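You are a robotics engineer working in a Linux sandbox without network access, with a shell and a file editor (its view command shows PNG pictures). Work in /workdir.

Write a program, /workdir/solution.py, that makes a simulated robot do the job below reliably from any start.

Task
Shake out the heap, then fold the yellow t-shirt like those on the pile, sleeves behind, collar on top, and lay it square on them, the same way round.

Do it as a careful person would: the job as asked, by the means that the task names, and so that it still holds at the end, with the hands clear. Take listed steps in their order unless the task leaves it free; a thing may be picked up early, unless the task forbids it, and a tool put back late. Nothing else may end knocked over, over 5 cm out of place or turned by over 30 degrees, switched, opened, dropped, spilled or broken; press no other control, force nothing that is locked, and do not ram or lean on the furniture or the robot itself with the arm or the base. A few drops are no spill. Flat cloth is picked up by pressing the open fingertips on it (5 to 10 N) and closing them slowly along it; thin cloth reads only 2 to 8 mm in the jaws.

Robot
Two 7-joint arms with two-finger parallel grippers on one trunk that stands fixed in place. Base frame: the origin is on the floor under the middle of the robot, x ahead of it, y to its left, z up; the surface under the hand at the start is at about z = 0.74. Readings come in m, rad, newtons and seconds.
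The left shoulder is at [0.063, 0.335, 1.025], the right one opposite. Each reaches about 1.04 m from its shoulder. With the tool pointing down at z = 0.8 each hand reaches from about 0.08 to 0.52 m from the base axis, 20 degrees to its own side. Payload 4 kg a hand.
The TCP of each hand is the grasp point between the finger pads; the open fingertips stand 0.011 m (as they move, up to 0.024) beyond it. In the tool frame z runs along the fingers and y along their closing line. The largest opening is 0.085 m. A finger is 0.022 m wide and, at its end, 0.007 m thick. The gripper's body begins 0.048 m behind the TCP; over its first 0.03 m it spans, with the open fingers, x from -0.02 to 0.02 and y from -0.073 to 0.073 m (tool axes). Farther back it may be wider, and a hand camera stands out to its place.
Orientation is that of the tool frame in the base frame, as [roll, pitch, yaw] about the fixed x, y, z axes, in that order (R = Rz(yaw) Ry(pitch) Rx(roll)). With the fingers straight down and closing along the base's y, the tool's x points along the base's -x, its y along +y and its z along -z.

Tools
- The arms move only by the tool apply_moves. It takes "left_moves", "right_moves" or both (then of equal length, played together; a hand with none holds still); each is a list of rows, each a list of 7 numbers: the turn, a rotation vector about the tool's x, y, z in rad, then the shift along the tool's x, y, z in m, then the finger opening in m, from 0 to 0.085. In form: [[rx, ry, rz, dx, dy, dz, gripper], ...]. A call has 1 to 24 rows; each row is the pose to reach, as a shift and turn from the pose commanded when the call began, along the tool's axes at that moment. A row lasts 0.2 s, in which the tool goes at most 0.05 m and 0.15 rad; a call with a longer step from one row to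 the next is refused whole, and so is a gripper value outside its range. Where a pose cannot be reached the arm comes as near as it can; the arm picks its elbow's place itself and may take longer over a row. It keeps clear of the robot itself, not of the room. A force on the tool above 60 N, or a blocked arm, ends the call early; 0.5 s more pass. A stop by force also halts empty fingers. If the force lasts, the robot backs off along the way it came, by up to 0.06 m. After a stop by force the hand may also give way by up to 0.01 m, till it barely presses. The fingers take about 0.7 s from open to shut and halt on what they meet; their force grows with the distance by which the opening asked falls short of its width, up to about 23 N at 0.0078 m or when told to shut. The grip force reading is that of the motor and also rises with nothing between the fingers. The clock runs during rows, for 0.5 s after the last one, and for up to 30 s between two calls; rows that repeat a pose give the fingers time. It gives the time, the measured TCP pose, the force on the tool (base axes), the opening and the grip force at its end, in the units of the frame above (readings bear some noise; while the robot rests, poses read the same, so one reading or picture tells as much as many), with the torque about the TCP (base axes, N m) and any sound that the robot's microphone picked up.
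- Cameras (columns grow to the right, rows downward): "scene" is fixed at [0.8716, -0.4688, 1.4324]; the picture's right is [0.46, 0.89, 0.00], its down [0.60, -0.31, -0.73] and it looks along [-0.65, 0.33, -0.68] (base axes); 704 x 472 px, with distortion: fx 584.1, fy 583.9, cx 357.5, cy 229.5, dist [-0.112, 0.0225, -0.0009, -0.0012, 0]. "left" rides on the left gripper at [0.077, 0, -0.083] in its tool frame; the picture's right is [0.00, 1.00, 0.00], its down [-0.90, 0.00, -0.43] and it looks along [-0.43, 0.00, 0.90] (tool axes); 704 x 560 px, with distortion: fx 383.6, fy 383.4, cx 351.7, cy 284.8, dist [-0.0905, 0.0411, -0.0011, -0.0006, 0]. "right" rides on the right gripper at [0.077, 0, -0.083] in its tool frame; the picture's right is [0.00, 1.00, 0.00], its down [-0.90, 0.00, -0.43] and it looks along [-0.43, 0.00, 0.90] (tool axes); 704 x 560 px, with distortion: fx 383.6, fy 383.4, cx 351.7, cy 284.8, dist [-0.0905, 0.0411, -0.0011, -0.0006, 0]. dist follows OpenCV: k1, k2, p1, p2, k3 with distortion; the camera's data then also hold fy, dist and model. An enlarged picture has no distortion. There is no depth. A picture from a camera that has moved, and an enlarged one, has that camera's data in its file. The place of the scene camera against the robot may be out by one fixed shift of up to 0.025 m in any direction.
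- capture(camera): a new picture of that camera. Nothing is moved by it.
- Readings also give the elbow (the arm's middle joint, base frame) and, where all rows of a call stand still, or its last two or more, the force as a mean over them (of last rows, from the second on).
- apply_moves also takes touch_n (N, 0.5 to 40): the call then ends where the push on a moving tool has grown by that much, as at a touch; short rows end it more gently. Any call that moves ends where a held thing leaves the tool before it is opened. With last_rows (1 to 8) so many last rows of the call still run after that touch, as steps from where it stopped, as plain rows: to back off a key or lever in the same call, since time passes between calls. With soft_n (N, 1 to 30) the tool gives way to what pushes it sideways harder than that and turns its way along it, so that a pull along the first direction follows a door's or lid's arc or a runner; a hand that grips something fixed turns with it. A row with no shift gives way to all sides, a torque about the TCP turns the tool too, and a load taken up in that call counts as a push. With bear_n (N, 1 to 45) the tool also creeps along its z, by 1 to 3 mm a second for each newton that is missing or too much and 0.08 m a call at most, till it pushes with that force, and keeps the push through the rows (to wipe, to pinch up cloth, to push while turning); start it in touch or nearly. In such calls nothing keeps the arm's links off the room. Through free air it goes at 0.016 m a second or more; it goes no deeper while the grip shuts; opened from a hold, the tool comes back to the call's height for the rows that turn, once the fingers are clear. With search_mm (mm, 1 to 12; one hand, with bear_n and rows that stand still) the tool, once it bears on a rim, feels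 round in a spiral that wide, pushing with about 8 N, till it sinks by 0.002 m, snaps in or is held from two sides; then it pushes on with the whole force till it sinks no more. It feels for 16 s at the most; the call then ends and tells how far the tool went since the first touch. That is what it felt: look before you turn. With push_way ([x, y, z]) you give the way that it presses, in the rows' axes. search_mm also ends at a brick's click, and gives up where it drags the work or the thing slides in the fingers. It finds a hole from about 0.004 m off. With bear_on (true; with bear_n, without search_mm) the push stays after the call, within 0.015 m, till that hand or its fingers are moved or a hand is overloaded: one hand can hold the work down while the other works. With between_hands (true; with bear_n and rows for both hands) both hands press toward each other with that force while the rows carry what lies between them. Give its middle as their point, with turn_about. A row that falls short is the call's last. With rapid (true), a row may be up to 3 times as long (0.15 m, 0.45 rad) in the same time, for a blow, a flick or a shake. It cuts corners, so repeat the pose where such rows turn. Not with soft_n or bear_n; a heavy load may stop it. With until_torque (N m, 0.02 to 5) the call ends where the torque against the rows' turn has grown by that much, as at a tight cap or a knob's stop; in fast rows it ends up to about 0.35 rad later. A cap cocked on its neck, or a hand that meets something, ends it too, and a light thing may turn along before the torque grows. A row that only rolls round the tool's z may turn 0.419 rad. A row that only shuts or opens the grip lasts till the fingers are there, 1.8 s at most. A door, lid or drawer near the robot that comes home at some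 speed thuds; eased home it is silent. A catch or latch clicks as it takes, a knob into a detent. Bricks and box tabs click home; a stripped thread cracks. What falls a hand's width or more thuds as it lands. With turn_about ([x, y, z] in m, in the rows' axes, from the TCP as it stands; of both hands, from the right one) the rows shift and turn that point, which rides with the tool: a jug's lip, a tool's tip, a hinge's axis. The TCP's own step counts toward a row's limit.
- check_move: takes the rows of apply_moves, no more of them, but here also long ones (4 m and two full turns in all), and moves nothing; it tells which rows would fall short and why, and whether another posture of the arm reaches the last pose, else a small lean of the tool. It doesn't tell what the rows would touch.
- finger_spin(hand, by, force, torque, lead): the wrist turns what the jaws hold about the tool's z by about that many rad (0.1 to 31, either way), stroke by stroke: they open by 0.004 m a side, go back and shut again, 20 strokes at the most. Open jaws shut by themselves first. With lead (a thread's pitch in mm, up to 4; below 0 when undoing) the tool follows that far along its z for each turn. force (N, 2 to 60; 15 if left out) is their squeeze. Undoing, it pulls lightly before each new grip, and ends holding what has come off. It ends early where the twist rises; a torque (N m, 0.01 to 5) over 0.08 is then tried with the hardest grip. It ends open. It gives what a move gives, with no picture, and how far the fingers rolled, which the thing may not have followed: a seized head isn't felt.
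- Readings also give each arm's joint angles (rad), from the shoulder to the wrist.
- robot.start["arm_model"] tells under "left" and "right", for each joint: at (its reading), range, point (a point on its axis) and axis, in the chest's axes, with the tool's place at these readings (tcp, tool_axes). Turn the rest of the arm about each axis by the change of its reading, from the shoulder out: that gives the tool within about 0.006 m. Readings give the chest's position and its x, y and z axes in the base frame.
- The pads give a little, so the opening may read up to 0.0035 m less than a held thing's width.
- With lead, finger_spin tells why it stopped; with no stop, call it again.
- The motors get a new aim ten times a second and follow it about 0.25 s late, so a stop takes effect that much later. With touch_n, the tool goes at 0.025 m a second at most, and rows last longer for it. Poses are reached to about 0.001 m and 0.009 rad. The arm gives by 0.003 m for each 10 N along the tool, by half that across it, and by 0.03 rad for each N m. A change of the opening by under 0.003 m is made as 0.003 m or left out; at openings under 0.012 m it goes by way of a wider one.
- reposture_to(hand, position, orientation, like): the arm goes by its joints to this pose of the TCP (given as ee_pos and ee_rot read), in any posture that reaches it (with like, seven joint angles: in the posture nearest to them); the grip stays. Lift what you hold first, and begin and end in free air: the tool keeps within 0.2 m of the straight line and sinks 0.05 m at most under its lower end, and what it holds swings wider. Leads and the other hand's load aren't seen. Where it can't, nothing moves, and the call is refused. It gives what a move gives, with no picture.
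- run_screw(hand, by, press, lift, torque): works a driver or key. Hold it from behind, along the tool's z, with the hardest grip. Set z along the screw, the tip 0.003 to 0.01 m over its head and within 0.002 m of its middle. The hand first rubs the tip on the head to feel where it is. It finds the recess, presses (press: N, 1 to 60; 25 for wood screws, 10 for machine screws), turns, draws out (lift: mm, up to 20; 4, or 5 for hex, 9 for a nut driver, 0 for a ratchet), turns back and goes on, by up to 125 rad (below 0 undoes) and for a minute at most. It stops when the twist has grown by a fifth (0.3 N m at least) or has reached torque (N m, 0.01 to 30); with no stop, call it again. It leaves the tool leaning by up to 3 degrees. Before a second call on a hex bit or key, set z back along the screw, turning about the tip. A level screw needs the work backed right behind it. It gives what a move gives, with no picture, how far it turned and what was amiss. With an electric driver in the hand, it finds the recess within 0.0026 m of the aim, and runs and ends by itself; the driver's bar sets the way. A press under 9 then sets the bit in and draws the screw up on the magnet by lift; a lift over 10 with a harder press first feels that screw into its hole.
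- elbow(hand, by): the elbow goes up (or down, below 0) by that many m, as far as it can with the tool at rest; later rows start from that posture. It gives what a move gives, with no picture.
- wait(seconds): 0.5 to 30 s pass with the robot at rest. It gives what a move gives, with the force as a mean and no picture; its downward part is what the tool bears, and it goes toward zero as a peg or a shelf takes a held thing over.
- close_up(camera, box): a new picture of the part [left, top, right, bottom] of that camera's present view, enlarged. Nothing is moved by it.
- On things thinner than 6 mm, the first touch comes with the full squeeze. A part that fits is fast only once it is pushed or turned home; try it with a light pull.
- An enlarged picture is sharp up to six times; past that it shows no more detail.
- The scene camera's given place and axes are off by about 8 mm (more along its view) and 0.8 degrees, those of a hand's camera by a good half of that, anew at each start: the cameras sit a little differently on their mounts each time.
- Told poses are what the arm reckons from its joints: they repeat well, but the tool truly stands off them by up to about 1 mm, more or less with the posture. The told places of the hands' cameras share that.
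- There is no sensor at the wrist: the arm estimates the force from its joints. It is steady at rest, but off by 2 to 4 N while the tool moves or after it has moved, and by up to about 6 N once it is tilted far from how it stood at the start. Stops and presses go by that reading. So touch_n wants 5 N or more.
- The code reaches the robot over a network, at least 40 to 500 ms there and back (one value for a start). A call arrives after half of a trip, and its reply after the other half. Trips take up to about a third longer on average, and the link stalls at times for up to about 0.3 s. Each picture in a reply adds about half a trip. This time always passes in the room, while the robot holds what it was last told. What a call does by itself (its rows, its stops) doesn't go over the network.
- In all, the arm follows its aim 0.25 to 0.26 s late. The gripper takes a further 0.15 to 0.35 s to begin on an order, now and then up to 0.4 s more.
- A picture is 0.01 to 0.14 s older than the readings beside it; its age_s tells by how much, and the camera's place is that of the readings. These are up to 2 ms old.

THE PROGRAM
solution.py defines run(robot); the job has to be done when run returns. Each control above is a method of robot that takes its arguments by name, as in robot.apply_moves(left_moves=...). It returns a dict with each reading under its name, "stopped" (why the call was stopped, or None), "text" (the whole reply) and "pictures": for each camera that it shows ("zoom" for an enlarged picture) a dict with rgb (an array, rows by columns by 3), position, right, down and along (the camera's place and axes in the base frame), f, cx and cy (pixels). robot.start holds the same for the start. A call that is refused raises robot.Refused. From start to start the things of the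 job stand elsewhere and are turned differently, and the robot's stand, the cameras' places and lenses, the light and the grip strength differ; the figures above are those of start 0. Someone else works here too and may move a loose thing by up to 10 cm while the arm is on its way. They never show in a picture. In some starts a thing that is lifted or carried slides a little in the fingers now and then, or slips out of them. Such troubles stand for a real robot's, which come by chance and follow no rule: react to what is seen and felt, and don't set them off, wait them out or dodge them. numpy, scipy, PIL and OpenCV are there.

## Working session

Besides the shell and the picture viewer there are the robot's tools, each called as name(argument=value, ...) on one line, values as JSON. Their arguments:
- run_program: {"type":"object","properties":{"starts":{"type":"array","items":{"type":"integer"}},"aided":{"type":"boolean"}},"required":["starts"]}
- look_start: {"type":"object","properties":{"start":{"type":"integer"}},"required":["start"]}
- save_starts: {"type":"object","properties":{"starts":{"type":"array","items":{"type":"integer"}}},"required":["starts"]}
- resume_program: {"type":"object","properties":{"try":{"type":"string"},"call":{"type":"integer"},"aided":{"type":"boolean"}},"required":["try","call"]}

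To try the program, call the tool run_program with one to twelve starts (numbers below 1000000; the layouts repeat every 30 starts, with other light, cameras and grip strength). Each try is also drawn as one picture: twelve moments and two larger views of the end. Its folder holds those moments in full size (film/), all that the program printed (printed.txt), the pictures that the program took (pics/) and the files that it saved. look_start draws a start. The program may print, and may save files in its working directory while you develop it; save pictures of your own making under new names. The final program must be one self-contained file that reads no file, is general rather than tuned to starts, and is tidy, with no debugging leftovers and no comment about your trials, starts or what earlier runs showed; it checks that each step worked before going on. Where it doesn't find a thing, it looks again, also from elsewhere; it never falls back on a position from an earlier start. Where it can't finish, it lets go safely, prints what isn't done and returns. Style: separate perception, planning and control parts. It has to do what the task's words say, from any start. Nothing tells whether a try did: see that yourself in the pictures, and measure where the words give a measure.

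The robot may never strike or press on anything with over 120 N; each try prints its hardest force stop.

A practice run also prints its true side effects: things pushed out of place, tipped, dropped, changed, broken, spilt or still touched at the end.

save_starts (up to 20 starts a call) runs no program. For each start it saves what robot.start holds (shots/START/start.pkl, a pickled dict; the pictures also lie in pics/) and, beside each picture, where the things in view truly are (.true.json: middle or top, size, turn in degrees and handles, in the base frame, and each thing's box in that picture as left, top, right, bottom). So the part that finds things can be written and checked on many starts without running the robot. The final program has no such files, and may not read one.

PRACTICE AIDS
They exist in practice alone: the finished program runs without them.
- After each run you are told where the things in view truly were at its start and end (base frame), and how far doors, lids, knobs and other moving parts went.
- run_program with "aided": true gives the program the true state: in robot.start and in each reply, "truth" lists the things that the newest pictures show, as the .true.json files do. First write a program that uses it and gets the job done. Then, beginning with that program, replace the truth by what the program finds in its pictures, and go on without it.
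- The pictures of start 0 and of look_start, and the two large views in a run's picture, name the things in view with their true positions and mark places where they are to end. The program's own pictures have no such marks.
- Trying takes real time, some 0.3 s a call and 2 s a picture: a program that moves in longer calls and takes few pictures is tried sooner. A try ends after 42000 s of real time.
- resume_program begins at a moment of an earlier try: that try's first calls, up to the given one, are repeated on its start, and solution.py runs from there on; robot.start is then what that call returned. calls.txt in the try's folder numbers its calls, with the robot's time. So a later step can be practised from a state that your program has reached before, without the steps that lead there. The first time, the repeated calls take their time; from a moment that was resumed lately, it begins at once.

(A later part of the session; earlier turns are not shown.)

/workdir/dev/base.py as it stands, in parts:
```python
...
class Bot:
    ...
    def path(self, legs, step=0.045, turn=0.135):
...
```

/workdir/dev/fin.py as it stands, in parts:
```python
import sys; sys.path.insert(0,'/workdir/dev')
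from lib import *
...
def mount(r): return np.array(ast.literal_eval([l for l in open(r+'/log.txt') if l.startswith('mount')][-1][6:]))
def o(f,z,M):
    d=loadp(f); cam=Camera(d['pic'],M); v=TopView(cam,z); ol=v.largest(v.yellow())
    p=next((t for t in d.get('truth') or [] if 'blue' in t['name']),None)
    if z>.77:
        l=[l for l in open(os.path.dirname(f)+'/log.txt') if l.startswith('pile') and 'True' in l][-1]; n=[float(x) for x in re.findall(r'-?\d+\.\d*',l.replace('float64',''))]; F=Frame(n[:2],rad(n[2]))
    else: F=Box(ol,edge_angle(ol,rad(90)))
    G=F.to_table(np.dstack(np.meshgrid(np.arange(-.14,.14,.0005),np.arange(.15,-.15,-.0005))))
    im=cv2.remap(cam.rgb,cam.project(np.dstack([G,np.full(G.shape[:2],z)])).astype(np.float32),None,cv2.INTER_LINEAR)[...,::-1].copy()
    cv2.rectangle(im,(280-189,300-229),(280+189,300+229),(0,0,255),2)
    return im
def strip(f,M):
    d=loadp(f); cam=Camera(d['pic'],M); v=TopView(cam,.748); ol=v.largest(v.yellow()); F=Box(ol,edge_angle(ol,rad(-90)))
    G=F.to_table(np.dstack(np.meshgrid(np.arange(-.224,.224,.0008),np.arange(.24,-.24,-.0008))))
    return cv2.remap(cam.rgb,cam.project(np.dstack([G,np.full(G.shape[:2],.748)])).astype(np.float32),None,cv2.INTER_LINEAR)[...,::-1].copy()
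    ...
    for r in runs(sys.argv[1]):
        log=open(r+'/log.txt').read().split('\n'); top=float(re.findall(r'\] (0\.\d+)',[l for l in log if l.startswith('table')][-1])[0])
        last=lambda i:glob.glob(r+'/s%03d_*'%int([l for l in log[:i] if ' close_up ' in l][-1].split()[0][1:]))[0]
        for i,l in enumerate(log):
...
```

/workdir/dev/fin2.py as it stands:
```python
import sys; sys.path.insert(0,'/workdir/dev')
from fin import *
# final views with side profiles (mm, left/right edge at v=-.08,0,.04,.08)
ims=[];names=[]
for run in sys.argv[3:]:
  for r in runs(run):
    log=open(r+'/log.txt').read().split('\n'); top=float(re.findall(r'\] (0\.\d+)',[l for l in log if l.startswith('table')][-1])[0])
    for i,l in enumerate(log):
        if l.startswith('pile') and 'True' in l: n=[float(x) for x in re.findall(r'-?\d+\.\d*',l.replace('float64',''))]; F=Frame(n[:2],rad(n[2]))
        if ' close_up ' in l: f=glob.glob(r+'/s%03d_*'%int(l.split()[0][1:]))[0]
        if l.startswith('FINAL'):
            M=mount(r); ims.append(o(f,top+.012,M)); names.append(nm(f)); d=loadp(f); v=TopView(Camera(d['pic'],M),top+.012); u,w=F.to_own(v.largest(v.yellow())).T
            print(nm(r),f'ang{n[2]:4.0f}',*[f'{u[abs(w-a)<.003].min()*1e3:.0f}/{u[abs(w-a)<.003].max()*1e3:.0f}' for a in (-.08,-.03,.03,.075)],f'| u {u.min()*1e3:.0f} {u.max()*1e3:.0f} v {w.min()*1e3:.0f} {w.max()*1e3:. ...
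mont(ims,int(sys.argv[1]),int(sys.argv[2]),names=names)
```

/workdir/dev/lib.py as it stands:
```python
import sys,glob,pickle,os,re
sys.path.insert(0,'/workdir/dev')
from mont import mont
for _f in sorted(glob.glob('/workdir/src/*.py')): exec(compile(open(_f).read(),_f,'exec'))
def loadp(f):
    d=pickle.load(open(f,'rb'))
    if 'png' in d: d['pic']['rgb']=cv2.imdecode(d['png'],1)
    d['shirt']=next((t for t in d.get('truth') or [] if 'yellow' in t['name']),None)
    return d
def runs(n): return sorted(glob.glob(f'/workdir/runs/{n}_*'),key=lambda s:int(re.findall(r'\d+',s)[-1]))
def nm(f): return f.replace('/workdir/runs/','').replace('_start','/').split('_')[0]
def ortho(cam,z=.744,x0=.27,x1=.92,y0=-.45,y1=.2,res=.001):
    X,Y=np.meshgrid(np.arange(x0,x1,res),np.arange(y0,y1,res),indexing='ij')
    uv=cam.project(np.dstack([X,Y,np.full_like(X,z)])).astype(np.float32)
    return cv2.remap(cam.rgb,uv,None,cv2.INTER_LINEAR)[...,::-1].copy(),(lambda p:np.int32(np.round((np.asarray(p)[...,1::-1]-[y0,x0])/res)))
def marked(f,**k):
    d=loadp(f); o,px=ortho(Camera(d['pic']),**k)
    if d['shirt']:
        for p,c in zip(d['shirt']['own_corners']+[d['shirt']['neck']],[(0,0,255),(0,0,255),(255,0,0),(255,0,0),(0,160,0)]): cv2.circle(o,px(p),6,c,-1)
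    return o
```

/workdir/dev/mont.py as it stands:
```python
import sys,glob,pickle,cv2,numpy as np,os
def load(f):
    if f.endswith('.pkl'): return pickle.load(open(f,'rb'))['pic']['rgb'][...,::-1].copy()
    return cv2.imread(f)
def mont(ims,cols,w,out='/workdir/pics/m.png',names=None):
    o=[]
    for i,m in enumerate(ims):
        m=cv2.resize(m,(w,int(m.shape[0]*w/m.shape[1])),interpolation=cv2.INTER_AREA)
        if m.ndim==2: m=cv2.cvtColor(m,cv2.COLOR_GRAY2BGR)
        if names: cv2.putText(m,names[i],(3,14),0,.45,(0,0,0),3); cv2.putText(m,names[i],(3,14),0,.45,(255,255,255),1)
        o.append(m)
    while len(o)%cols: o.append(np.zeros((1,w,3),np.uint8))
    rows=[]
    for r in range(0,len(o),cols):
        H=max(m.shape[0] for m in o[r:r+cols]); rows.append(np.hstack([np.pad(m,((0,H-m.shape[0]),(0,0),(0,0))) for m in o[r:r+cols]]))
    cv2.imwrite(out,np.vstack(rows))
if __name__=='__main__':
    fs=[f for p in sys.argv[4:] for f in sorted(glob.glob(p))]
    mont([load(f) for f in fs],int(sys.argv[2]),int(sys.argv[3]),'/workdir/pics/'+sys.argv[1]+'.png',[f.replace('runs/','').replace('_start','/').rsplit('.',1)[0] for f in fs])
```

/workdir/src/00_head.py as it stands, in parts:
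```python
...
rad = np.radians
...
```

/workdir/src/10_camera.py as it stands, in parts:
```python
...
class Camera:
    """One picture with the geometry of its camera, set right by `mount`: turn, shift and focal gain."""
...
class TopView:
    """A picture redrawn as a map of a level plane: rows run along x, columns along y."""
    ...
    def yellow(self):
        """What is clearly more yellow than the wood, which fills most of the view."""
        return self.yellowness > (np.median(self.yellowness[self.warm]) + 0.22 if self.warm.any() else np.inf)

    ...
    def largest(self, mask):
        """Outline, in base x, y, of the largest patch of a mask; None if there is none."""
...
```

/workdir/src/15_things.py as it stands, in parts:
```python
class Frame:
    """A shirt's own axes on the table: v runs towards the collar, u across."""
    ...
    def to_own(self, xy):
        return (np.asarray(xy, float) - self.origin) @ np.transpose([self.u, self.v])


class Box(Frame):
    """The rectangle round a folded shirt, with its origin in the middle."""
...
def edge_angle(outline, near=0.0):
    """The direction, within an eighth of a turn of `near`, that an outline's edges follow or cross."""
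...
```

View /workdir/pics/m.png

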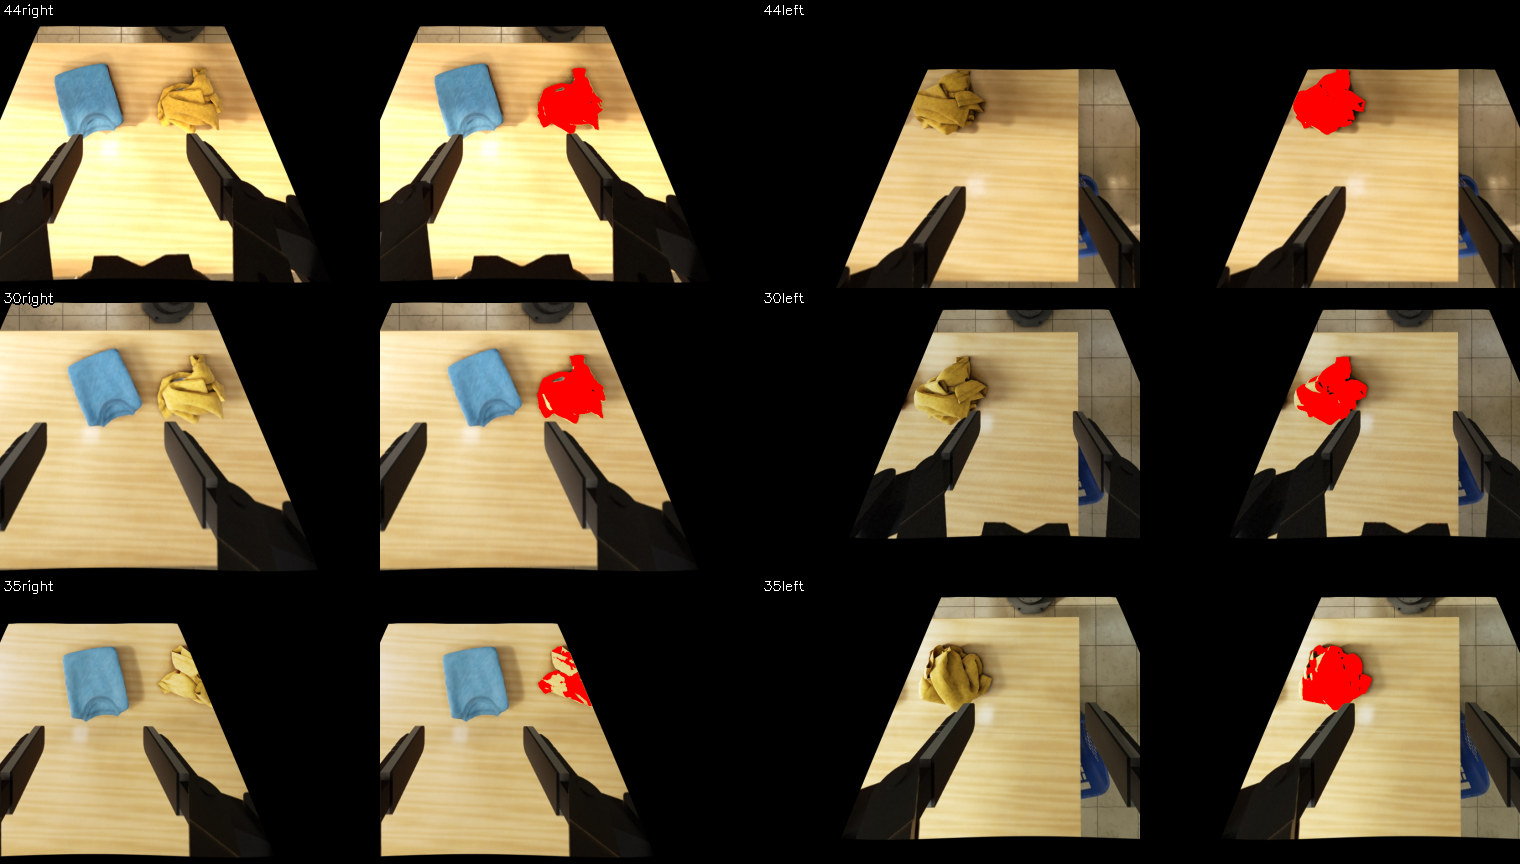

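run_program(starts=[30,31,33,34,35,36,37,38,39,41,44,47], aided=true)

```text
start 30: the program ran to its end; ended at 835 s after 281 calls; force stops 0; side effects: none; picture: runs/028_start30/film.png
truly, at the start (base frame, m): yellow t-shirt middle [0.49, -0.274, 0.768], its own corners (two of the hem, then the upper outer ends) [[0.552, -0.294, 0.742], [0.526, -0.206, 0.742], [0.497, -0.178, 0.741], [0.532, -0.358, 0.741]], the middle of its top edge [0.391, -0.25, 0.742], 20% lying open; folded blue t-shirt middle [0.473, -0.551, 0.771], turned -68.0 degrees; folded red t-shirt middle [0.483, -0.553, 0.75], turned -70.0 degrees
truly, at the end (base frame, m): yellow t-shirt middle [0.468, -0.55, 0.798], its own corners (two of the hem, then the upper outer ends) [[0.53, -0.503, 0.785], [0.556, -0.529, 0.796], [0.503, -0.575, 0.791], [0.45, -0.527, 0.791]], the middle of its top edge [0.567, -0.513, 0.783], 25% lying open; folded blue t-shirt middle [0.473, -0.551, 0.771], turned -68.0 degrees; folded red t-shirt middle [0.483, -0.553, 0.75], turned -70.0 degrees
Setback: the shirt does not lie square on the pile.
The shirt lies folded on the pile.

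start 31: the program ran to its end; ended at 941 s after 305 calls; force stops 0; side effects: none; picture: runs/028_start31/film.png
truly, at the start (base frame, m): yellow t-shirt middle [0.471, -0.276, 0.768], its own corners (two of the hem, then the upper outer ends) [[0.419, -0.316, 0.742], [0.506, -0.344, 0.742], [0.546, -0.336, 0.741], [0.378, -0.263, 0.741]], the middle of its top edge [0.547, -0.208, 0.742], 20% lying open; folded blue t-shirt middle [0.503, -0.609, 0.771], turned -88.0 degrees; folded red t-shirt middle [0.513, -0.613, 0.75], turned -90.0 degrees
truly, at the end (base frame, m): yellow t-shirt middle [0.415, -0.015, 0.76], its own corners (two of the hem, then the upper outer ends) [[0.564, -0.086, 0.759], [0.522, -0.159, 0.769], [0.41, 0.035, 0.76], [0.376, 0.05, 0.762]], the middle of its top edge [0.451, 0.041, 0.742], 28% lying open
Setback: the shirt does not lie square on the pile.
Setback: the shirt does not lie square on the pile.
enough

start 33: the program ran to its end; ended at 544 s after 197 calls; force stops 0; side effects: none; picture: runs/028_start33/film.png
truly, at the start (base frame, m): yellow t-shirt middle [0.49, -0.274, 0.768], its own corners (two of the hem, then the upper outer ends) [[0.554, -0.289, 0.742], [0.522, -0.203, 0.742], [0.49, -0.177, 0.741], [0.537, -0.354, 0.741]], the middle of its top edge [0.39, -0.256, 0.742], 20% lying open; folded blue t-shirt middle [0.503, -0.588, 0.771], turned -101.0 degrees; folded red t-shirt middle [0.509, -0.599, 0.75], turned -103.0 degrees
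truly, at the end (base frame, m): yellow t-shirt middle [0.499, -0.58, 0.799], its own corners (two of the hem, then the upper outer ends) [[0.584, -0.587, 0.79], [0.567, -0.607, 0.794], [0.51, -0.604, 0.79], [0.53, -0.577, 0.808]], the middle of its top edge [0.588, -0.596, 0.783], 25% lying open; folded blue t-shirt middle [0.503, -0.588, 0.771], turned -101.0 degrees; folded red t-shirt middle [0.509, -0.599, 0.75], turned -103.0 degrees
Setback: the shirt is not shaken out.
The shirt lies folded on the pile.

start 34: the program ran to its end; ended at 806 s after 290 calls; force stops 0; side effects: none; picture: runs/028_start34/film.png
truly, at the start (base frame, m): yellow t-shirt middle [0.469, -0.268, 0.768], its own corners (two of the hem, then the upper outer ends) [[0.404, -0.261, 0.742], [0.448, -0.342, 0.742], [0.483, -0.363, 0.741], [0.411, -0.195, 0.741]], the middle of its top edge [0.571, -0.271, 0.742], 20% lying open; folded blue t-shirt middle [0.505, -0.546, 0.771], turned -104.0 degrees; folded red t-shirt middle [0.511, -0.555, 0.75], turned -106.0 degrees
truly, at the end (base frame, m): yellow t-shirt middle [0.503, -0.546, 0.799], its own corners (two of the hem, then the upper outer ends) [[0.558, -0.572, 0.791], [0.572, -0.581, 0.784], [0.503, -0.572, 0.795], [0.549, -0.555, 0.804]], the middle of its top edge [0.59, -0.574, 0.783], 25% lying open; folded blue t-shirt middle [0.505, -0.546, 0.771], turned -104.0 degrees; folded red t-shirt middle [0.511, -0.555, 0.75], turned -106.0 degrees
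Setback: the shirt does not lie square on the pile.
The shirt lies folded on the pile.

start 35: the program ran to its end; ended at 904 s after 309 calls; force stops 0; side effects: none; picture: runs/028_start35/film.png
truly, at the start (base frame, m): yellow t-shirt middle [0.478, -0.259, 0.768], its own corners (two of the hem, then the upper outer ends) [[0.458, -0.197, 0.742], [0.401, -0.269, 0.742], [0.396, -0.309, 0.741], [0.522, -0.177, 0.741]], the middle of its top edge [0.515, -0.354, 0.742], 20% lying open; folded blue t-shirt middle [0.498, -0.59, 0.771], turned -80.0 degrees
truly, at the end (base frame, m): yellow t-shirt middle [0.528, -0.144, 0.744], its own corners (two of the hem, then the upper outer ends) [[0.759, -0.01, 0.748], [0.739, -0.306, 0.747], [0.41, -0.37, 0.744], [0.424, 0.063, 0.741]], the middle of its top edge [0.335, -0.13, 0.742], 95% lying open; folded blue t-shirt middle [0.498, -0.59, 0.771], turned -80.0 degrees; folded red t-shirt middle [0.509, -0.587, 0.75], turned -82.0 degrees
Setback: the shirt does not lie square on the pile.
Setback: the shirt does not lie square on the pile.
enough

start 36: the program ran to its end; ended at 881 s after 307 calls; force stops 0; side effects: none; picture: runs/028_start36/film.png
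truly, at the start (base frame, m): yellow t-shirt middle [0.473, -0.278, 0.768], its own corners (two of the hem, then the upper outer ends) [[0.437, -0.333, 0.742], [0.529, -0.331, 0.742], [0.564, -0.311, 0.741], [0.382, -0.296, 0.741]], the middle of its top edge [0.523, -0.19, 0.742], 20% lying open; folded blue t-shirt middle [0.461, -0.559, 0.771], turned -76.0 degrees; folded red t-shirt middle [0.471, -0.556, 0.75], turned -78.0 degrees
truly, at the end (base frame, m): yellow t-shirt middle [0.452, -0.559, 0.795], its own corners (two of the hem, then the upper outer ends) [[0.523, -0.526, 0.786], [0.54, -0.563, 0.796], [0.479, -0.562, 0.786], [0.509, -0.526, 0.793]], the middle of its top edge [0.569, -0.535, 0.786], 29% lying open; folded blue t-shirt middle [0.461, -0.559, 0.771], turned -76.0 degrees; folded red t-shirt middle [0.471, -0.556, 0.75], turned -78.0 degrees
Setback: the shirt is not shaken out.
Setback: the shirt does not lie square on the pile.
Setback: the shirt does not lie square on the pile.
enough

start 37: the program ran to its end; ended at 406 s after 151 calls; force stops 0; side effects: none; picture: runs/028_start37/film.png
truly, at the start (base frame, m): yellow t-shirt middle [0.469, -0.283, 0.767], its own corners (two of the hem, then the upper outer ends) [[0.466, -0.293, 0.741], [0.506, -0.251, 0.741], [0.535, -0.222, 0.742], [0.405, -0.348, 0.741]], the middle of its top edge [0.574, -0.263, 0.743], 24% lying open; folded blue t-shirt middle [0.498, -0.611, 0.771], turned -62.0 degrees; folded red t-shirt middle [0.507, -0.615, 0.75], turned -63.0 degrees
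truly, at the end (base frame, m): yellow t-shirt middle [0.488, -0.613, 0.795], its own corners (two of the hem, then the upper outer ends) [[0.557, -0.558, 0.789], [0.585, -0.593, 0.792], [0.508, -0.604, 0.786], [0.552, -0.628, 0.8]], the middle of its top edge [0.585, -0.552, 0.783], 27% lying open; folded blue t-shirt middle [0.498, -0.611, 0.771], turned -62.0 degrees; folded red t-shirt middle [0.507, -0.615, 0.75], turned -63.0 degrees
The shirt lies folded on the pile.

start 38: the program ran to its end; ended at 474 s after 151 calls; force stops 0; side effects: none; picture: runs/028_start38/film.png
truly, at the start (base frame, m): yellow t-shirt middle [0.47, -0.273, 0.768], its own corners (two of the hem, then the upper outer ends) [[0.41, -0.3, 0.742], [0.488, -0.348, 0.742], [0.529, -0.349, 0.741], [0.383, -0.239, 0.741]], the middle of its top edge [0.56, -0.225, 0.742], 21% lying open; folded blue t-shirt middle [0.534, -0.605, 0.771], turned -99.0 degrees; folded red t-shirt middle [0.541, -0.618, 0.75], turned -100.0 degrees
truly, at the end (base frame, m): yellow t-shirt middle [0.527, -0.603, 0.798], its own corners (two of the hem, then the upper outer ends) [[0.606, -0.594, 0.789], [0.601, -0.641, 0.785], [0.55, -0.668, 0.793], [0.559, -0.56, 0.796]], the middle of its top edge [0.639, -0.607, 0.783], 26% lying open; folded blue t-shirt middle [0.534, -0.605, 0.771], turned -99.0 degrees; folded red t-shirt middle [0.541, -0.618, 0.75], turned -100.0 degrees
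The shirt lies folded on the pile.

start 39: the program ran to its end; ended at 786 s after 275 calls; force stops 0; side effects: none; picture: runs/028_start39/film.png
truly, at the start (base frame, m): yellow t-shirt middle [0.494, -0.261, 0.767], its own corners (two of the hem, then the upper outer ends) [[0.5, -0.252, 0.741], [0.449, -0.281, 0.741], [0.413, -0.299, 0.742], [0.575, -0.218, 0.741]], the middle of its top edge [0.388, -0.248, 0.743], 24% lying open; folded blue t-shirt middle [0.533, -0.588, 0.771], turned -113.0 degrees; folded red t-shirt middle [0.537, -0.592, 0.75], turned -115.0 degrees
truly, at the end (base frame, m): yellow t-shirt middle [0.53, -0.586, 0.798], its own corners (two of the hem, then the upper outer ends) [[0.588, -0.6, 0.783], [0.585, -0.635, 0.786], [0.541, -0.607, 0.802], [0.594, -0.634, 0.797]], the middle of its top edge [0.637, -0.633, 0.783], 27% lying open; folded blue t-shirt middle [0.533, -0.588, 0.771], turned -113.0 degrees; folded red t-shirt middle [0.537, -0.592, 0.75], turned -115.0 degrees
Setback: the shirt does not lie square on the pile.
The shirt lies folded on the pile.

start 41: the program ran to its end; ended at 869 s after 305 calls; force stops 0; side effects: none; picture: runs/028_start41/film.png
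truly, at the start (base frame, m): yellow t-shirt middle [0.48, -0.259, 0.768], its own corners (two of the hem, then the upper outer ends) [[0.471, -0.194, 0.742], [0.403, -0.256, 0.742], [0.39, -0.294, 0.741], [0.537, -0.186, 0.741]], the middle of its top edge [0.5, -0.359, 0.742], 20% lying open; folded blue t-shirt middle [0.473, -0.607, 0.771], turned -70.0 degrees; folded red t-shirt middle [0.483, -0.608, 0.75], turned -71.0 degrees
truly, at the end (base frame, m): yellow t-shirt middle [0.562, 0.026, 0.755], its own corners (two of the hem, then the upper outer ends) [[0.546, 0.103, 0.753], [0.581, 0.094, 0.748], [0.572, 0.028, 0.744], [0.561, 0.085, 0.757]], the middle of its top edge [0.568, 0.153, 0.742], 27% lying open
Setback: the shirt does not lie square on the pile.
Setback: the shirt is not shaken out.
enough

start 44: the program ran to its end; ended at 858 s after 300 calls; force stops 0; side effects: none; picture: runs/028_start44/film.png
truly, at the start (base frame, m): yellow t-shirt middle [0.49, -0.275, 0.768], its own corners (two of the hem, then the upper outer ends) [[0.55, -0.299, 0.742], [0.53, -0.21, 0.742], [0.503, -0.18, 0.741], [0.525, -0.361, 0.741]], the middle of its top edge [0.393, -0.244, 0.742], 20% lying open; folded blue t-shirt middle [0.479, -0.601, 0.771], turned -76.0 degrees; folded red t-shirt middle [0.489, -0.598, 0.75], turned -77.0 degrees
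truly, at the end (base frame, m): yellow t-shirt middle [0.514, -0.062, 0.748], its own corners (two of the hem, then the upper outer ends) [[0.725, 0.087, 0.748], [0.687, -0.216, 0.743], [0.39, -0.241, 0.752], [0.523, 0.041, 0.755]], the middle of its top edge [0.449, -0.058, 0.756], 70% lying open
Setback: the shirt is not shaken out.
Setback: the shirt does not lie square on the pile.
enough

start 47: the program ran to its end; ended at 808 s after 294 calls; force stops 0; side effects: none; picture: runs/028_start47/film.png
truly, at the start (base frame, m): yellow t-shirt middle [0.49, -0.265, 0.768], its own corners (two of the hem, then the upper outer ends) [[0.544, -0.229, 0.742], [0.459, -0.194, 0.742], [0.419, -0.2, 0.741], [0.581, -0.285, 0.741]], the middle of its top edge [0.409, -0.327, 0.742], 20% lying open; folded blue t-shirt middle [0.488, -0.612, 0.771], turned -113.0 degrees; folded red t-shirt middle [0.492, -0.616, 0.75], turned -115.0 degrees
truly, at the end (base frame, m): yellow t-shirt middle [0.566, -0.129, 0.748], its own corners (two of the hem, then the upper outer ends) [[0.535, 0.092, 0.752], [0.591, 0.097, 0.754], [0.574, -0.243, 0.774], [0.557, -0.238, 0.754]], the middle of its top edge [0.566, -0.325, 0.742], 49% lying open
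Setback: a fold did not come out straight.
Setback: the shirt is not shaken out.
enough
```

```bash
cd /workdir; ls runs | tail -28; python3 dev/fin2.py 5 310 028; grep -e ^FINAL runs/028_*/log.txt | cut -c10-
```

```text
019_start13
019_start15
019_start16
019_start17
019_start18
019_start19
019_start2
019_start7
019_start9
020_start19
021_start19
022_start19
023_start19
024_start19
025_start19
026_start19
028_start30
028_start31
028_start33
028_start34
028_start35
028_start36
028_start37
028_start38
028_start39
028_start41
028_start44
028_start47
028/30 ang  22 -85/74 -87/76 -97/78 -97/74 | u -99 79 v -105 121 0.828 {'moves': 21, 'toe': 48, 'again': 1}
028/30 ang  22 -85/77 -85/81 -91/85 -92/84 | u -92 85 v -111 117 0.823 {'moves': 21, 'toe': 48, 'again': 1}
028/31 ang   2 -91/85 -108/93 -120/97 -123/101 | u -123 101 v -117 115 0.818 {'moves': 21, 'hem': 0.0, 'top': 0.006, 'toe': 48}
028/31 ang   2 -90/82 -99/89 -110/92 -109/86 | u -112 94 v -115 118 0.825 {'moves': 21, 'hem': 0.0, 'top': 0.006, 'toe': 48}
028/33 ang -10 -84/78 -90/79 -95/80 -99/78 | u -99 84 v -111 110 0.828 {'moves': 21}
028/34 ang -14 -85/78 -92/89 -102/77 -105/67 | u -105 89 v -118 112 0.825 {'moves': 21, 'hem': 0.0, 'top': 0.006, 'again': 1}
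028/34 ang -14 -83/72 -87/90 -92/82 -91/83 | u -93 90 v -107 113 0.828 {'moves': 21, 'hem': 0.0, 'top': 0.006, 'again': 1}
028/35 ang  10 -91/84 -102/81 -108/71 -109/88 | u -110 90 v -111 115 0.818 {'moves': 21, 'again': 1}
028/35 ang  10 -87/80 -98/43 -107/73 -109/89 | u -110 93 v -106 121 0.818 {'moves': 21, 'again': 1}
028/36 ang  14 -99/92 -108/97 -121/104 -111/113 | u -122 114 v -123 126 0.815 {'moves': 21, 'hem': 0.0, 'top': 0.006}
028/36 ang  14 -94/93 -108/95 -117/101 -102/95 | u -117 103 v -118 118 0.816 {'moves': 21, 'hem': 0.0, 'top': 0.006}
028/37 ang  29 -86/84 -94/87 -102/89 -107/89 | u -107 91 v -120 115 0.817 {'moves': 21, 'toe': 48}
028/38 ang  -8 -82/83 -88/85 -97/85 -99/80 | u -99 87 v -119 121 0.821 {'moves': 21, 'hem': 0.0, 'top': 0.006, 'toe': 48}
028/39 ang -22 -84/83 -91/84 -96/90 -97/86 | u -97 90 v -122 117 0.822 {'moves': 21, 'again': 1}
028/39 ang -22 -83/84 -89/89 -100/93 -101/95 | u -103 95 v -113 121 0.822 {'moves': 21, 'again': 1}
028/41 ang  21 -91/86 -102/90 -115/92 -120/91 | u -120 94 v -111 119 0.817 {'moves': 21, 'hem': 0.0, 'top': 0.006}
028/44 ang  15 -80/74 -87/80 -96/81 -99/81 | u -100 82 v -106 114 0.823 {'moves': 21, 'again': 1}
start30/log.txt:FINAL [[-0.0102, 0.0134], [0.0101, -0.0025]] [0.1777, 0.2263] 0.0 0.8583
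start30/log.txt:FINAL [[-0.0035, 0.0092], [0.0033, 0.0032]] [0.1776, 0.2275] 0.0 0.8964
start31/log.txt:FINAL [[0.0107, 0.0055], [0.0333, 0.0072]] [0.2239, 0.2315] 0.0 0.8459
start31/log.txt:FINAL [[0.0038, 0.0089], [0.0219, 0.0055]] [0.2056, 0.233] 0.0 0.8508
start33/log.txt:FINAL [[-0.0049, 0.0021], [0.0104, 0.0024]] [0.1832, 0.2204] 0.0 0.8716
start34/log.txt:FINAL [[0.0006, 0.0049], [0.0171, 0.0108]] [0.194, 0.2301] 0.0 0.8209
start34/log.txt:FINAL [[0.002, 0.0058], [0.0051, 0.0]] [0.1831, 0.2198] 0.0 0.8783
start35/log.txt:FINAL [[0.0011, 0.0073], [0.0208, 0.0037]] [0.1995, 0.2263] 0.0 0.8791
start35/log.txt:FINAL [[0.0043, 0.0132], [0.0216, -0.0019]] [0.2036, 0.2265] 0.0 0.674
start36/log.txt:FINAL [[0.0239, 0.0167], [0.0318, 0.0139]] [0.236, 0.2488] 0.0 0.8112
start36/log.txt:FINAL [[0.0124, 0.009], [0.0272, 0.009]] [0.2198, 0.2362] 0.0 0.8517
start37/log.txt:FINAL [[0.0013, 0.0068], [0.0182, 0.0118]] [0.1981, 0.2346] 0.0 0.868
start38/log.txt:FINAL [[-0.0019, 0.013], [0.0106, 0.0109]] [0.1857, 0.2398] 0.0 0.86
start39/log.txt:FINAL [[0.0008, 0.0088], [0.0086, 0.0137]] [0.187, 0.2391] 0.0 0.8783
start39/log.txt:FINAL [[0.0069, 0.0124], [0.0142, 0.0045]] [0.1983, 0.2335] 0.0 0.8639
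start41/log.txt:FINAL [[0.0052, 0.0116], [0.0317, 0.003]] [0.2141, 0.2301] 0.0 0.8514
start44/log.txt:FINAL [[-0.0053, 0.0081], [0.0129, -0.0004]] [0.1816, 0.2198] 0.0 0.8711
```

View /workdir/pics/m.png

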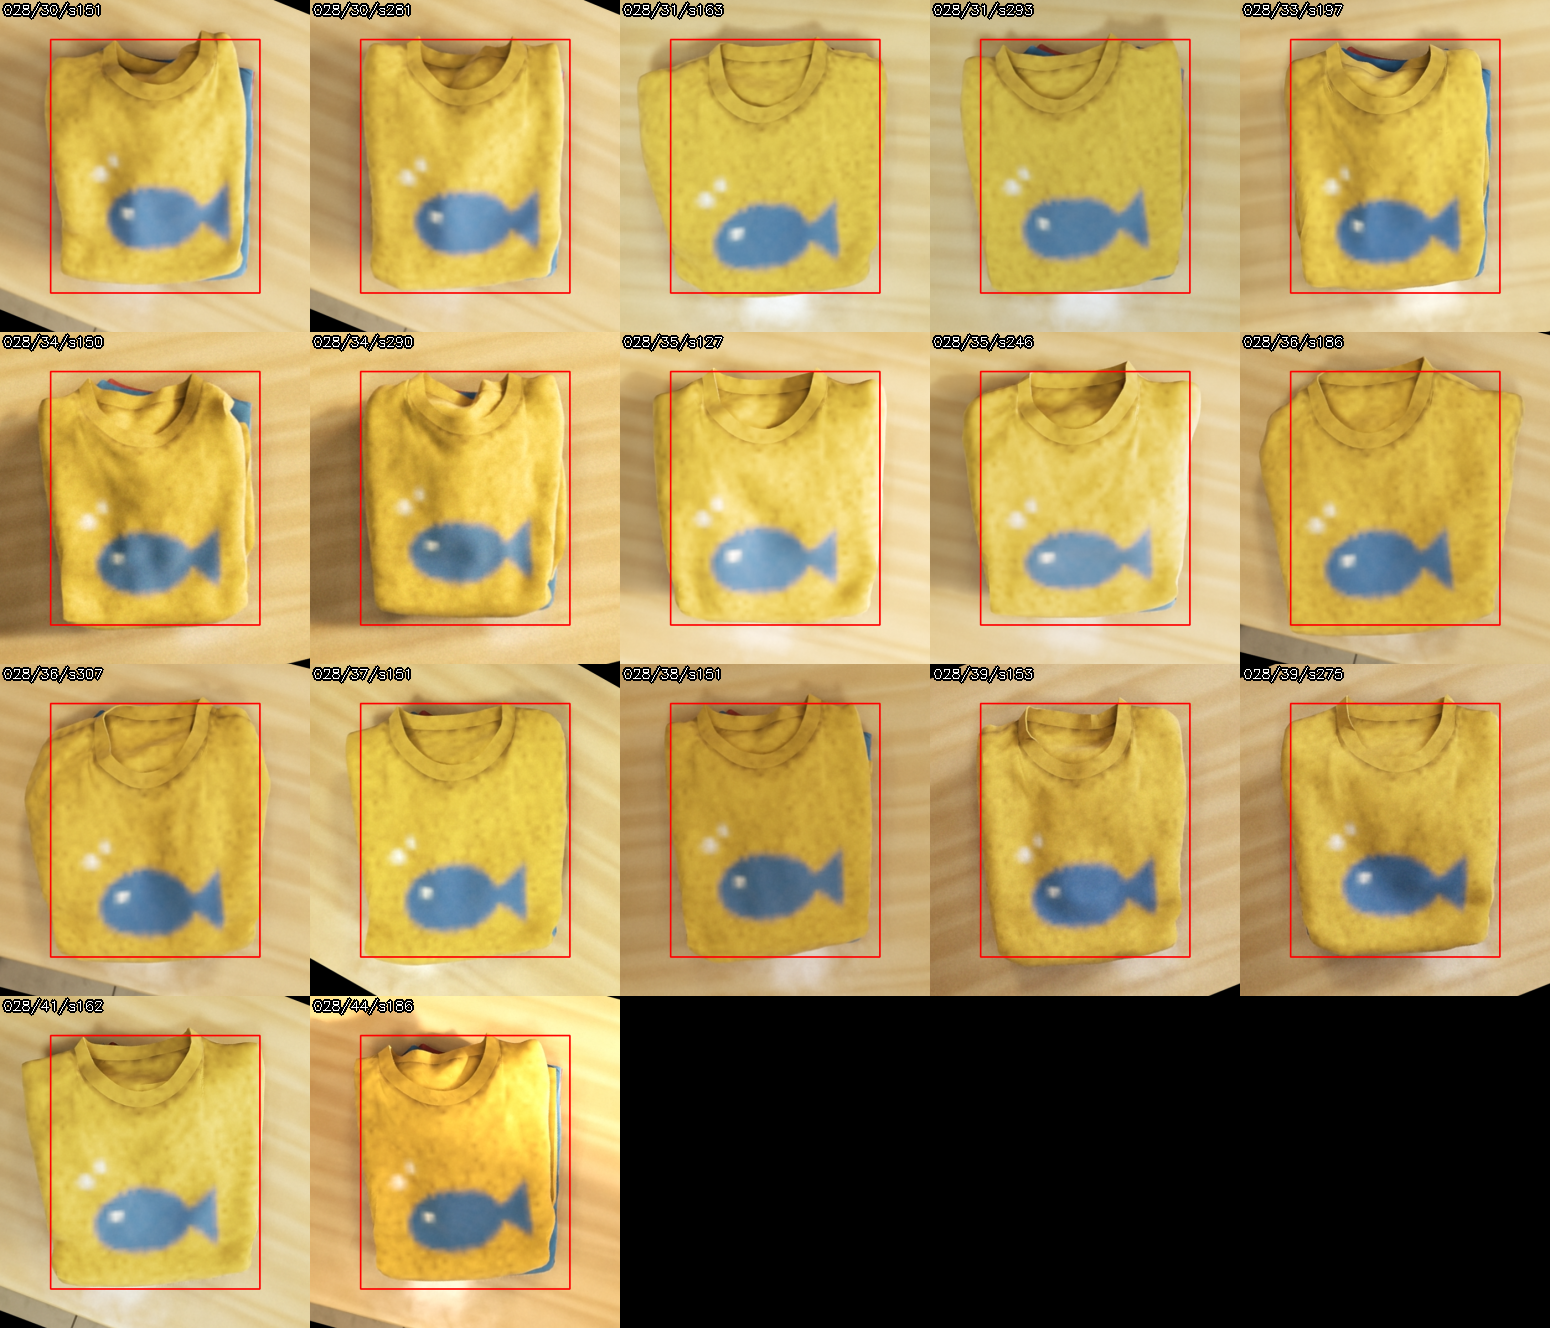

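```bash
cd /workdir && cat > dev/wid.py <<'E'
import sys; sys.path.insert(0,'/workdir/dev')
from fin import *
ims=[];names=[]
def prof(F,ol,vs):
    u,w=F.to_own(ol).T
    return ' '.join(f'{np.ptp(u[abs(w-a)<.003])*1e3:.0f}' for a in vs)
for run in sys.argv[3:]:
  for r in runs(run):
    log=open(r+'/log.txt').read().split('\n'); top=float(re.findall(r'\] (0\.\d+)',[l for l in log if l.startswith('table')][-1])[0]); M=mount(r)
    def ol(f,z): v=TopView(Camera(loadp(f)['pic'],M),z); return v.largest(v.yellow())
    for i,l in enumerate(log):
        if l.startswith('pile') and 'True' in l: n=[float(x) for x in re.findall(r'-?\d+\.\d*',l.replace('float64',''))]; F=Frame(n[:2],rad(n[2]))
        if ' close_up ' in l: f=glob.glob(r+'/s%03d_*'%int(l.split()[0][1:]))[0]
        if l.startswith('frame'): s=f
        if l.startswith('bundle'): b=f
        if l.startswith('FINAL'):
            S,B,E=ol(s,.748),ol(b,.752),ol(f,top+.012); FS=Box(S,edge_angle(S,rad(-90))); FB=Box(B,edge_angle(B,rad(90)))
            print(nm(f),f'pile {n[3]*1e3:.0f} strip',prof(FS,S,(-.19,-.1,0,.1,.16)),f'L{FS.length*1e3:.0f} | bundle',prof(FB,B,(-.08,0,.04,.075)),f'W{FB.width*1e3:.0f} L{FB.length*1e3:.0f} z',(loadp(b)['shirt'] or {}).get('top_z'),'| final',prof(F,E,(-.08,0,.04,.075)),*(np.ptp(F.to_own(E),axis=0)*1e3).round().astype(int),(loadp(f)['shirt'] or {}).get('top_z'),log[0][17:])
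            ims+=[strip(s,M),o(b,.752,M),o(f,top+.012,M)]; names+=[nm(s),'','']
mont(ims,int(sys.argv[1]),int(sys.argv[2]),names=names)
E
python3 dev/wid.py 9 180 019 | cut -c1-150; python3 dev/wid.py 9 180 028
```

```text
019/1/s162 pile 174 strip 155 154 154 152 149 L442 | bundle 163 167 166 158 W168 L220 z 0.786 | final 147 183 195 197 199 214 0.827 44}
019/2/s148 pile 178 strip 168 168 162 155 146 L440 | bundle 168 172 173 172 W175 L219 z 0.782 | final 155 187 197 207 208 221 0.828 7, 'pause': 0}
019/7/s150 pile 176 strip 159 157 157 149 143 L439 | bundle 167 164 161 160 W169 L226 z 0.785 | final 154 182 204 187 205 227 0.822 8}
019/9/s151 pile 177 strip 161 161 159 153 149 L439 | bundle 165 168 168 165 W171 L219 z 0.786 | final 153 193 197 198 206 220 0.826 44}
019/10/s152 pile 177 strip 162 159 154 146 141 L443 | bundle 164 170 169 166 W171 L225 z 0.784 | final 153 194 202 197 203 227 0.819 8}
019/12/s174 pile 179 strip 162 167 161 149 146 L445 | bundle 170 167 167 165 W172 L236 z 0.779 | final 156 185 200 201 204 228 0.823 7, 'pause': 0}
019/13/s152 pile 178 strip 159 161 156 146 143 L445 | bundle 164 170 170 165 W170 L218 z 0.78 | final 149 169 182 179 185 230 0.824 44}
019/15/s161 pile 176 strip 153 152 146 137 131 L441 | bundle 150 155 156 155 W156 L223 z 0.783 | final 132 170 186 195 197 221 0.824 8, 'drag': 0.03, 
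019/16/s148 pile 179 strip 167 165 153 144 140 L440 | bundle 162 167 168 168 W170 L225 z 0.781 | final 146 179 190 198 199 225 0.822 44, 'drag': 0.03,
019/17/s151 pile 179 strip 156 164 158 152 149 L444 | bundle 165 170 170 158 W171 L227 z 0.788 | final 156 192 203 187 205 219 0.825 8}
019/18/s150 pile 173 strip 155 158 147 140 134 L433 | bundle 152 155 156 147 W159 L211 z 0.781 | final 132 164 170 171 176 216 0.828 7, 'pause': 0, 'd
019/19/s150 pile 177 strip 167 167 162 153 147 L442 | bundle 165 170 170 168 W172 L224 z 0.779 | final 150 185 195 206 206 228 0.819 7, 'pause': 0, 'd
028/30/s151 pile 178 strip 168 168 167 155 149 L439 | bundle 167 171 173 170 W174 L224 z 0.78 | final 159 170 176 172 178 226 0.828  'toe': 48, 'again': 1}
028/30/s281 pile 178 strip 171 171 168 156 152 L438 | bundle 170 170 168 168 W173 L222 z 0.782 | final 162 169 176 176 178 228 0.823  'toe': 48, 'again': 1}
028/31/s163 pile 180 strip 170 176 173 170 175 L446 | bundle 186 188 189 183 W192 L222 z 0.783 | final 176 212 219 224 224 231 0.818  'hem': 0.0, 'top': 0.006, 'toe': 48}
028/31/s293 pile 180 strip 180 183 179 173 171 L442 | bundle 183 185 183 182 W186 L222 z 0.785 | final 173 198 203 195 206 233 0.825  'hem': 0.0, 'top': 0.006, 'toe': 48}
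028/33/s197 pile 178 strip 170 164 159 153 152 L438 | bundle 164 165 168 168 W170 L224 z 0.786 | final 162 175 178 177 183 221 0.828 
028/34/s150 pile 176 strip 176 174 174 167 162 L442 | bundle 176 171 173 173 W178 L227 z 0.779 | final 163 183 177 172 194 230 0.825  'hem': 0.0, 'top': 0.006, 'again': 1}
028/34/s290 pile 176 strip 176 173 161 155 153 L438 | bundle 168 171 171 173 W175 L214 z 0.78 | final 155 179 174 174 183 220 0.828  'hem': 0.0, 'top': 0.006, 'again': 1}
028/35/s127 pile 178 strip 168 176 177 168 168 L437 | bundle 183 184 179 174 W185 L220 z 0.783 | final 175 183 178 197 200 226 0.818  'again': 1}
028/35/s246 pile 178 strip 163 164 160 157 157 L439 | bundle 173 182 180 170 W183 L217 z 0.786 | final 168 171 179 199 204 226 0.818  'again': 1}
028/36/s186 pile 180 strip 171 177 176 176 167 L441 | bundle 192 197 197 186 W200 L236 z 0.777 | final 191 218 227 224 236 249 0.815  'hem': 0.0, 'top': 0.006}
028/36/s307 pile 180 strip 170 182 180 173 165 L451 | bundle 194 197 195 183 W198 L232 z 0.781 | final 187 209 218 197 220 236 0.816  'hem': 0.0, 'top': 0.006}
028/37/s151 pile 178 strip 167 171 167 162 159 L441 | bundle 173 176 173 171 W177 L233 z 0.779 | final 171 188 193 196 198 235 0.817  'toe': 48}
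028/38/s151 pile 177 strip 173 173 168 162 158 L441 | bundle 174 174 173 170 W176 L226 z 0.781 | final 165 179 182 179 186 240 0.821  'hem': 0.0, 'top': 0.006, 'toe': 48}
028/39/s153 pile 178 strip 162 165 159 156 153 L437 | bundle 171 173 173 161 W175 L227 z 0.782 | final 167 181 186 183 187 239 0.822  'again': 1}
028/39/s275 pile 177 strip 161 162 159 159 156 L440 | bundle 171 177 179 176 W179 L224 z 0.782 | final 167 184 194 197 199 234 0.822  'again': 1}
028/41/s162 pile 177 strip 176 179 173 168 170 L439 | bundle 185 188 189 186 W190 L221 z 0.781 | final 177 199 209 210 214 230 0.817  'hem': 0.0, 'top': 0.006}
028/44/s186 pile 174 strip 153 162 156 150 146 L434 | bundle 162 164 165 161 W166 L209 z 0.787 | final 154 174 177 180 182 220 0.823  'again': 1}
```

View /workdir/pics/m.png

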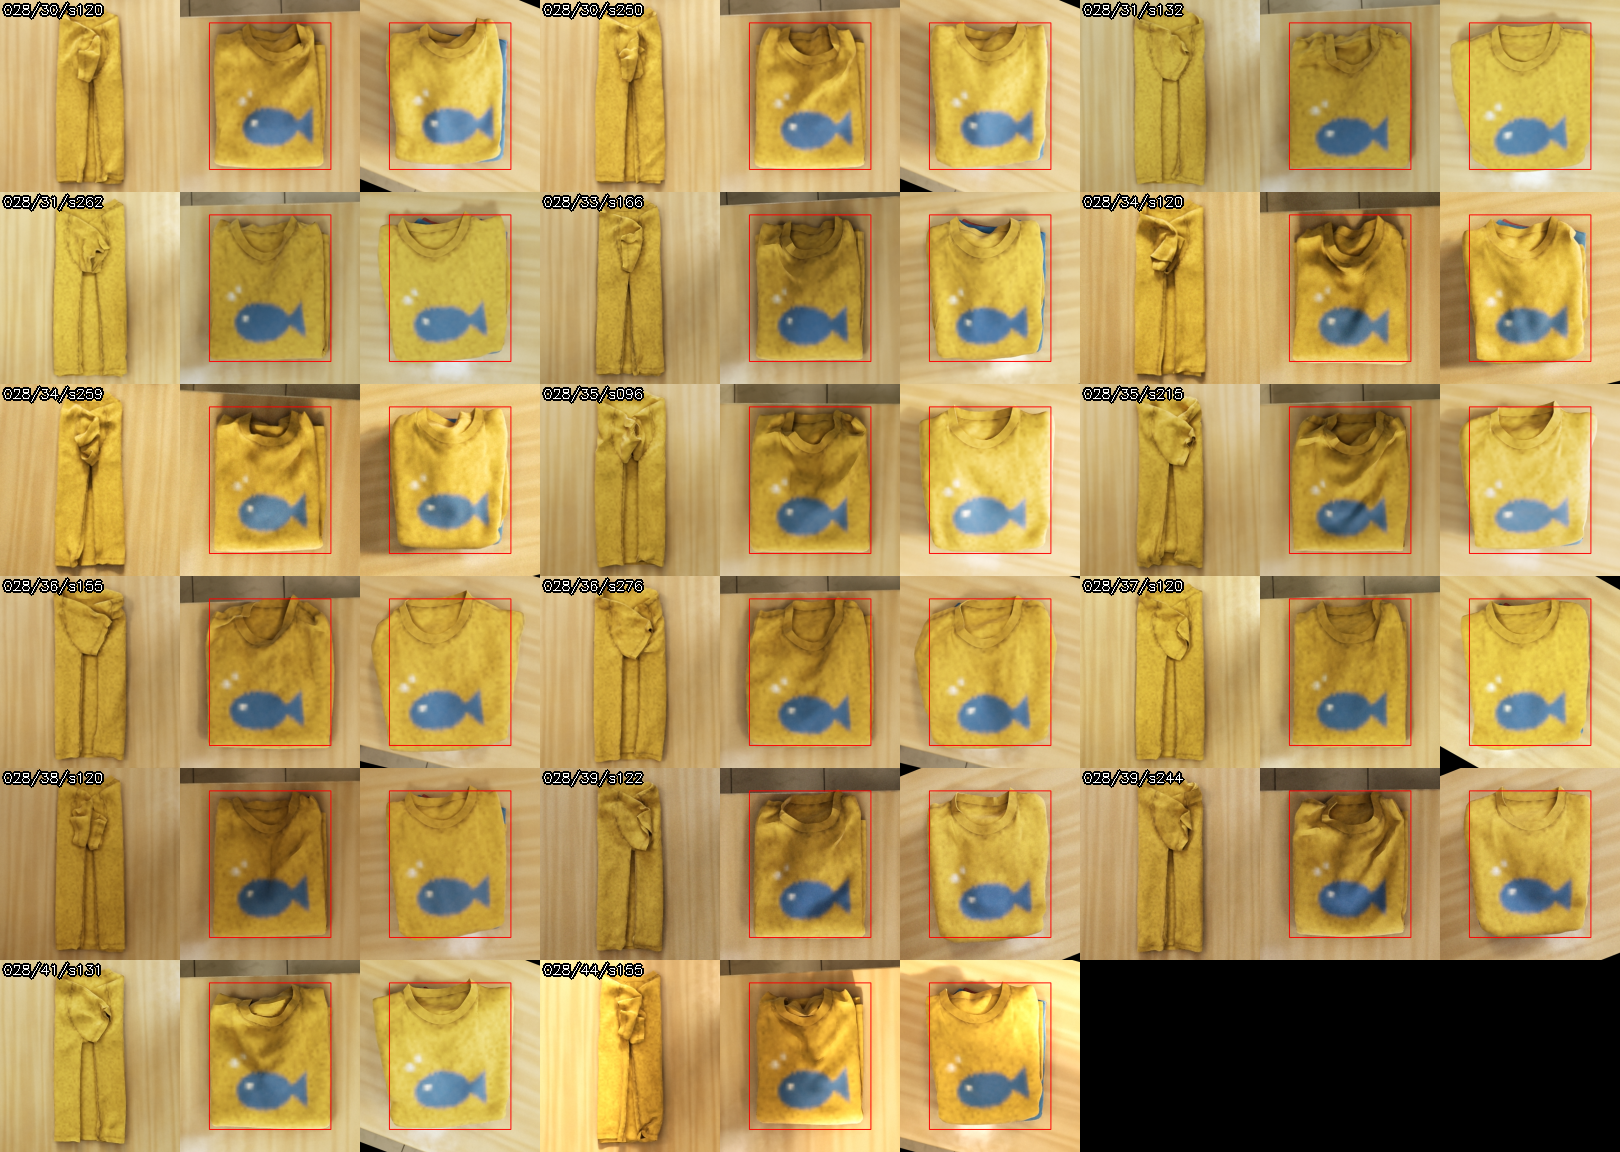

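```bash
cd /workdir && cat > /tmp/c.py <<'E'
import sys; sys.path.insert(0,'dev')
from lib import *
ims=[];n=[]
for k,c in ((35,246),(35,127),(44,186),(44,155),(31,163)):
    f=glob.glob(f'runs/028_start{k}/s{c:03d}*')[0]; rgb=loadp(f)['pic']['rgb']
    R,G,B=np.moveaxis(cv2.GaussianBlur(np.float32(rgb),(0,0),1.5),-1,0); r,g,b=np.log(R+6),np.log(G+6),np.log(B+6)
    y=2*g-r-b; warm=r-b>.25; y-=np.median(y[warm]); h=(g-b)/np.maximum(r-b,.05); h-=np.median(h[warm]); gr=g-r; gr-=np.median(gr[warm])
    cm=lambda a,lo,hi:cv2.applyColorMap(np.uint8(np.clip((a-lo)/(hi-lo),0,1)*255),cv2.COLORMAP_TURBO)
    ims+=[rgb[...,::-1].copy(),cm(y,-.22,.66),cm(h*warm,-.1,.25),cm(gr,-.1,.15)]; n+=[f'{k}/{c}','y','hue','g-r']
mont(ims,4,380,names=n)
E
python3 /tmp/c.py
```

```text
(no output)
```

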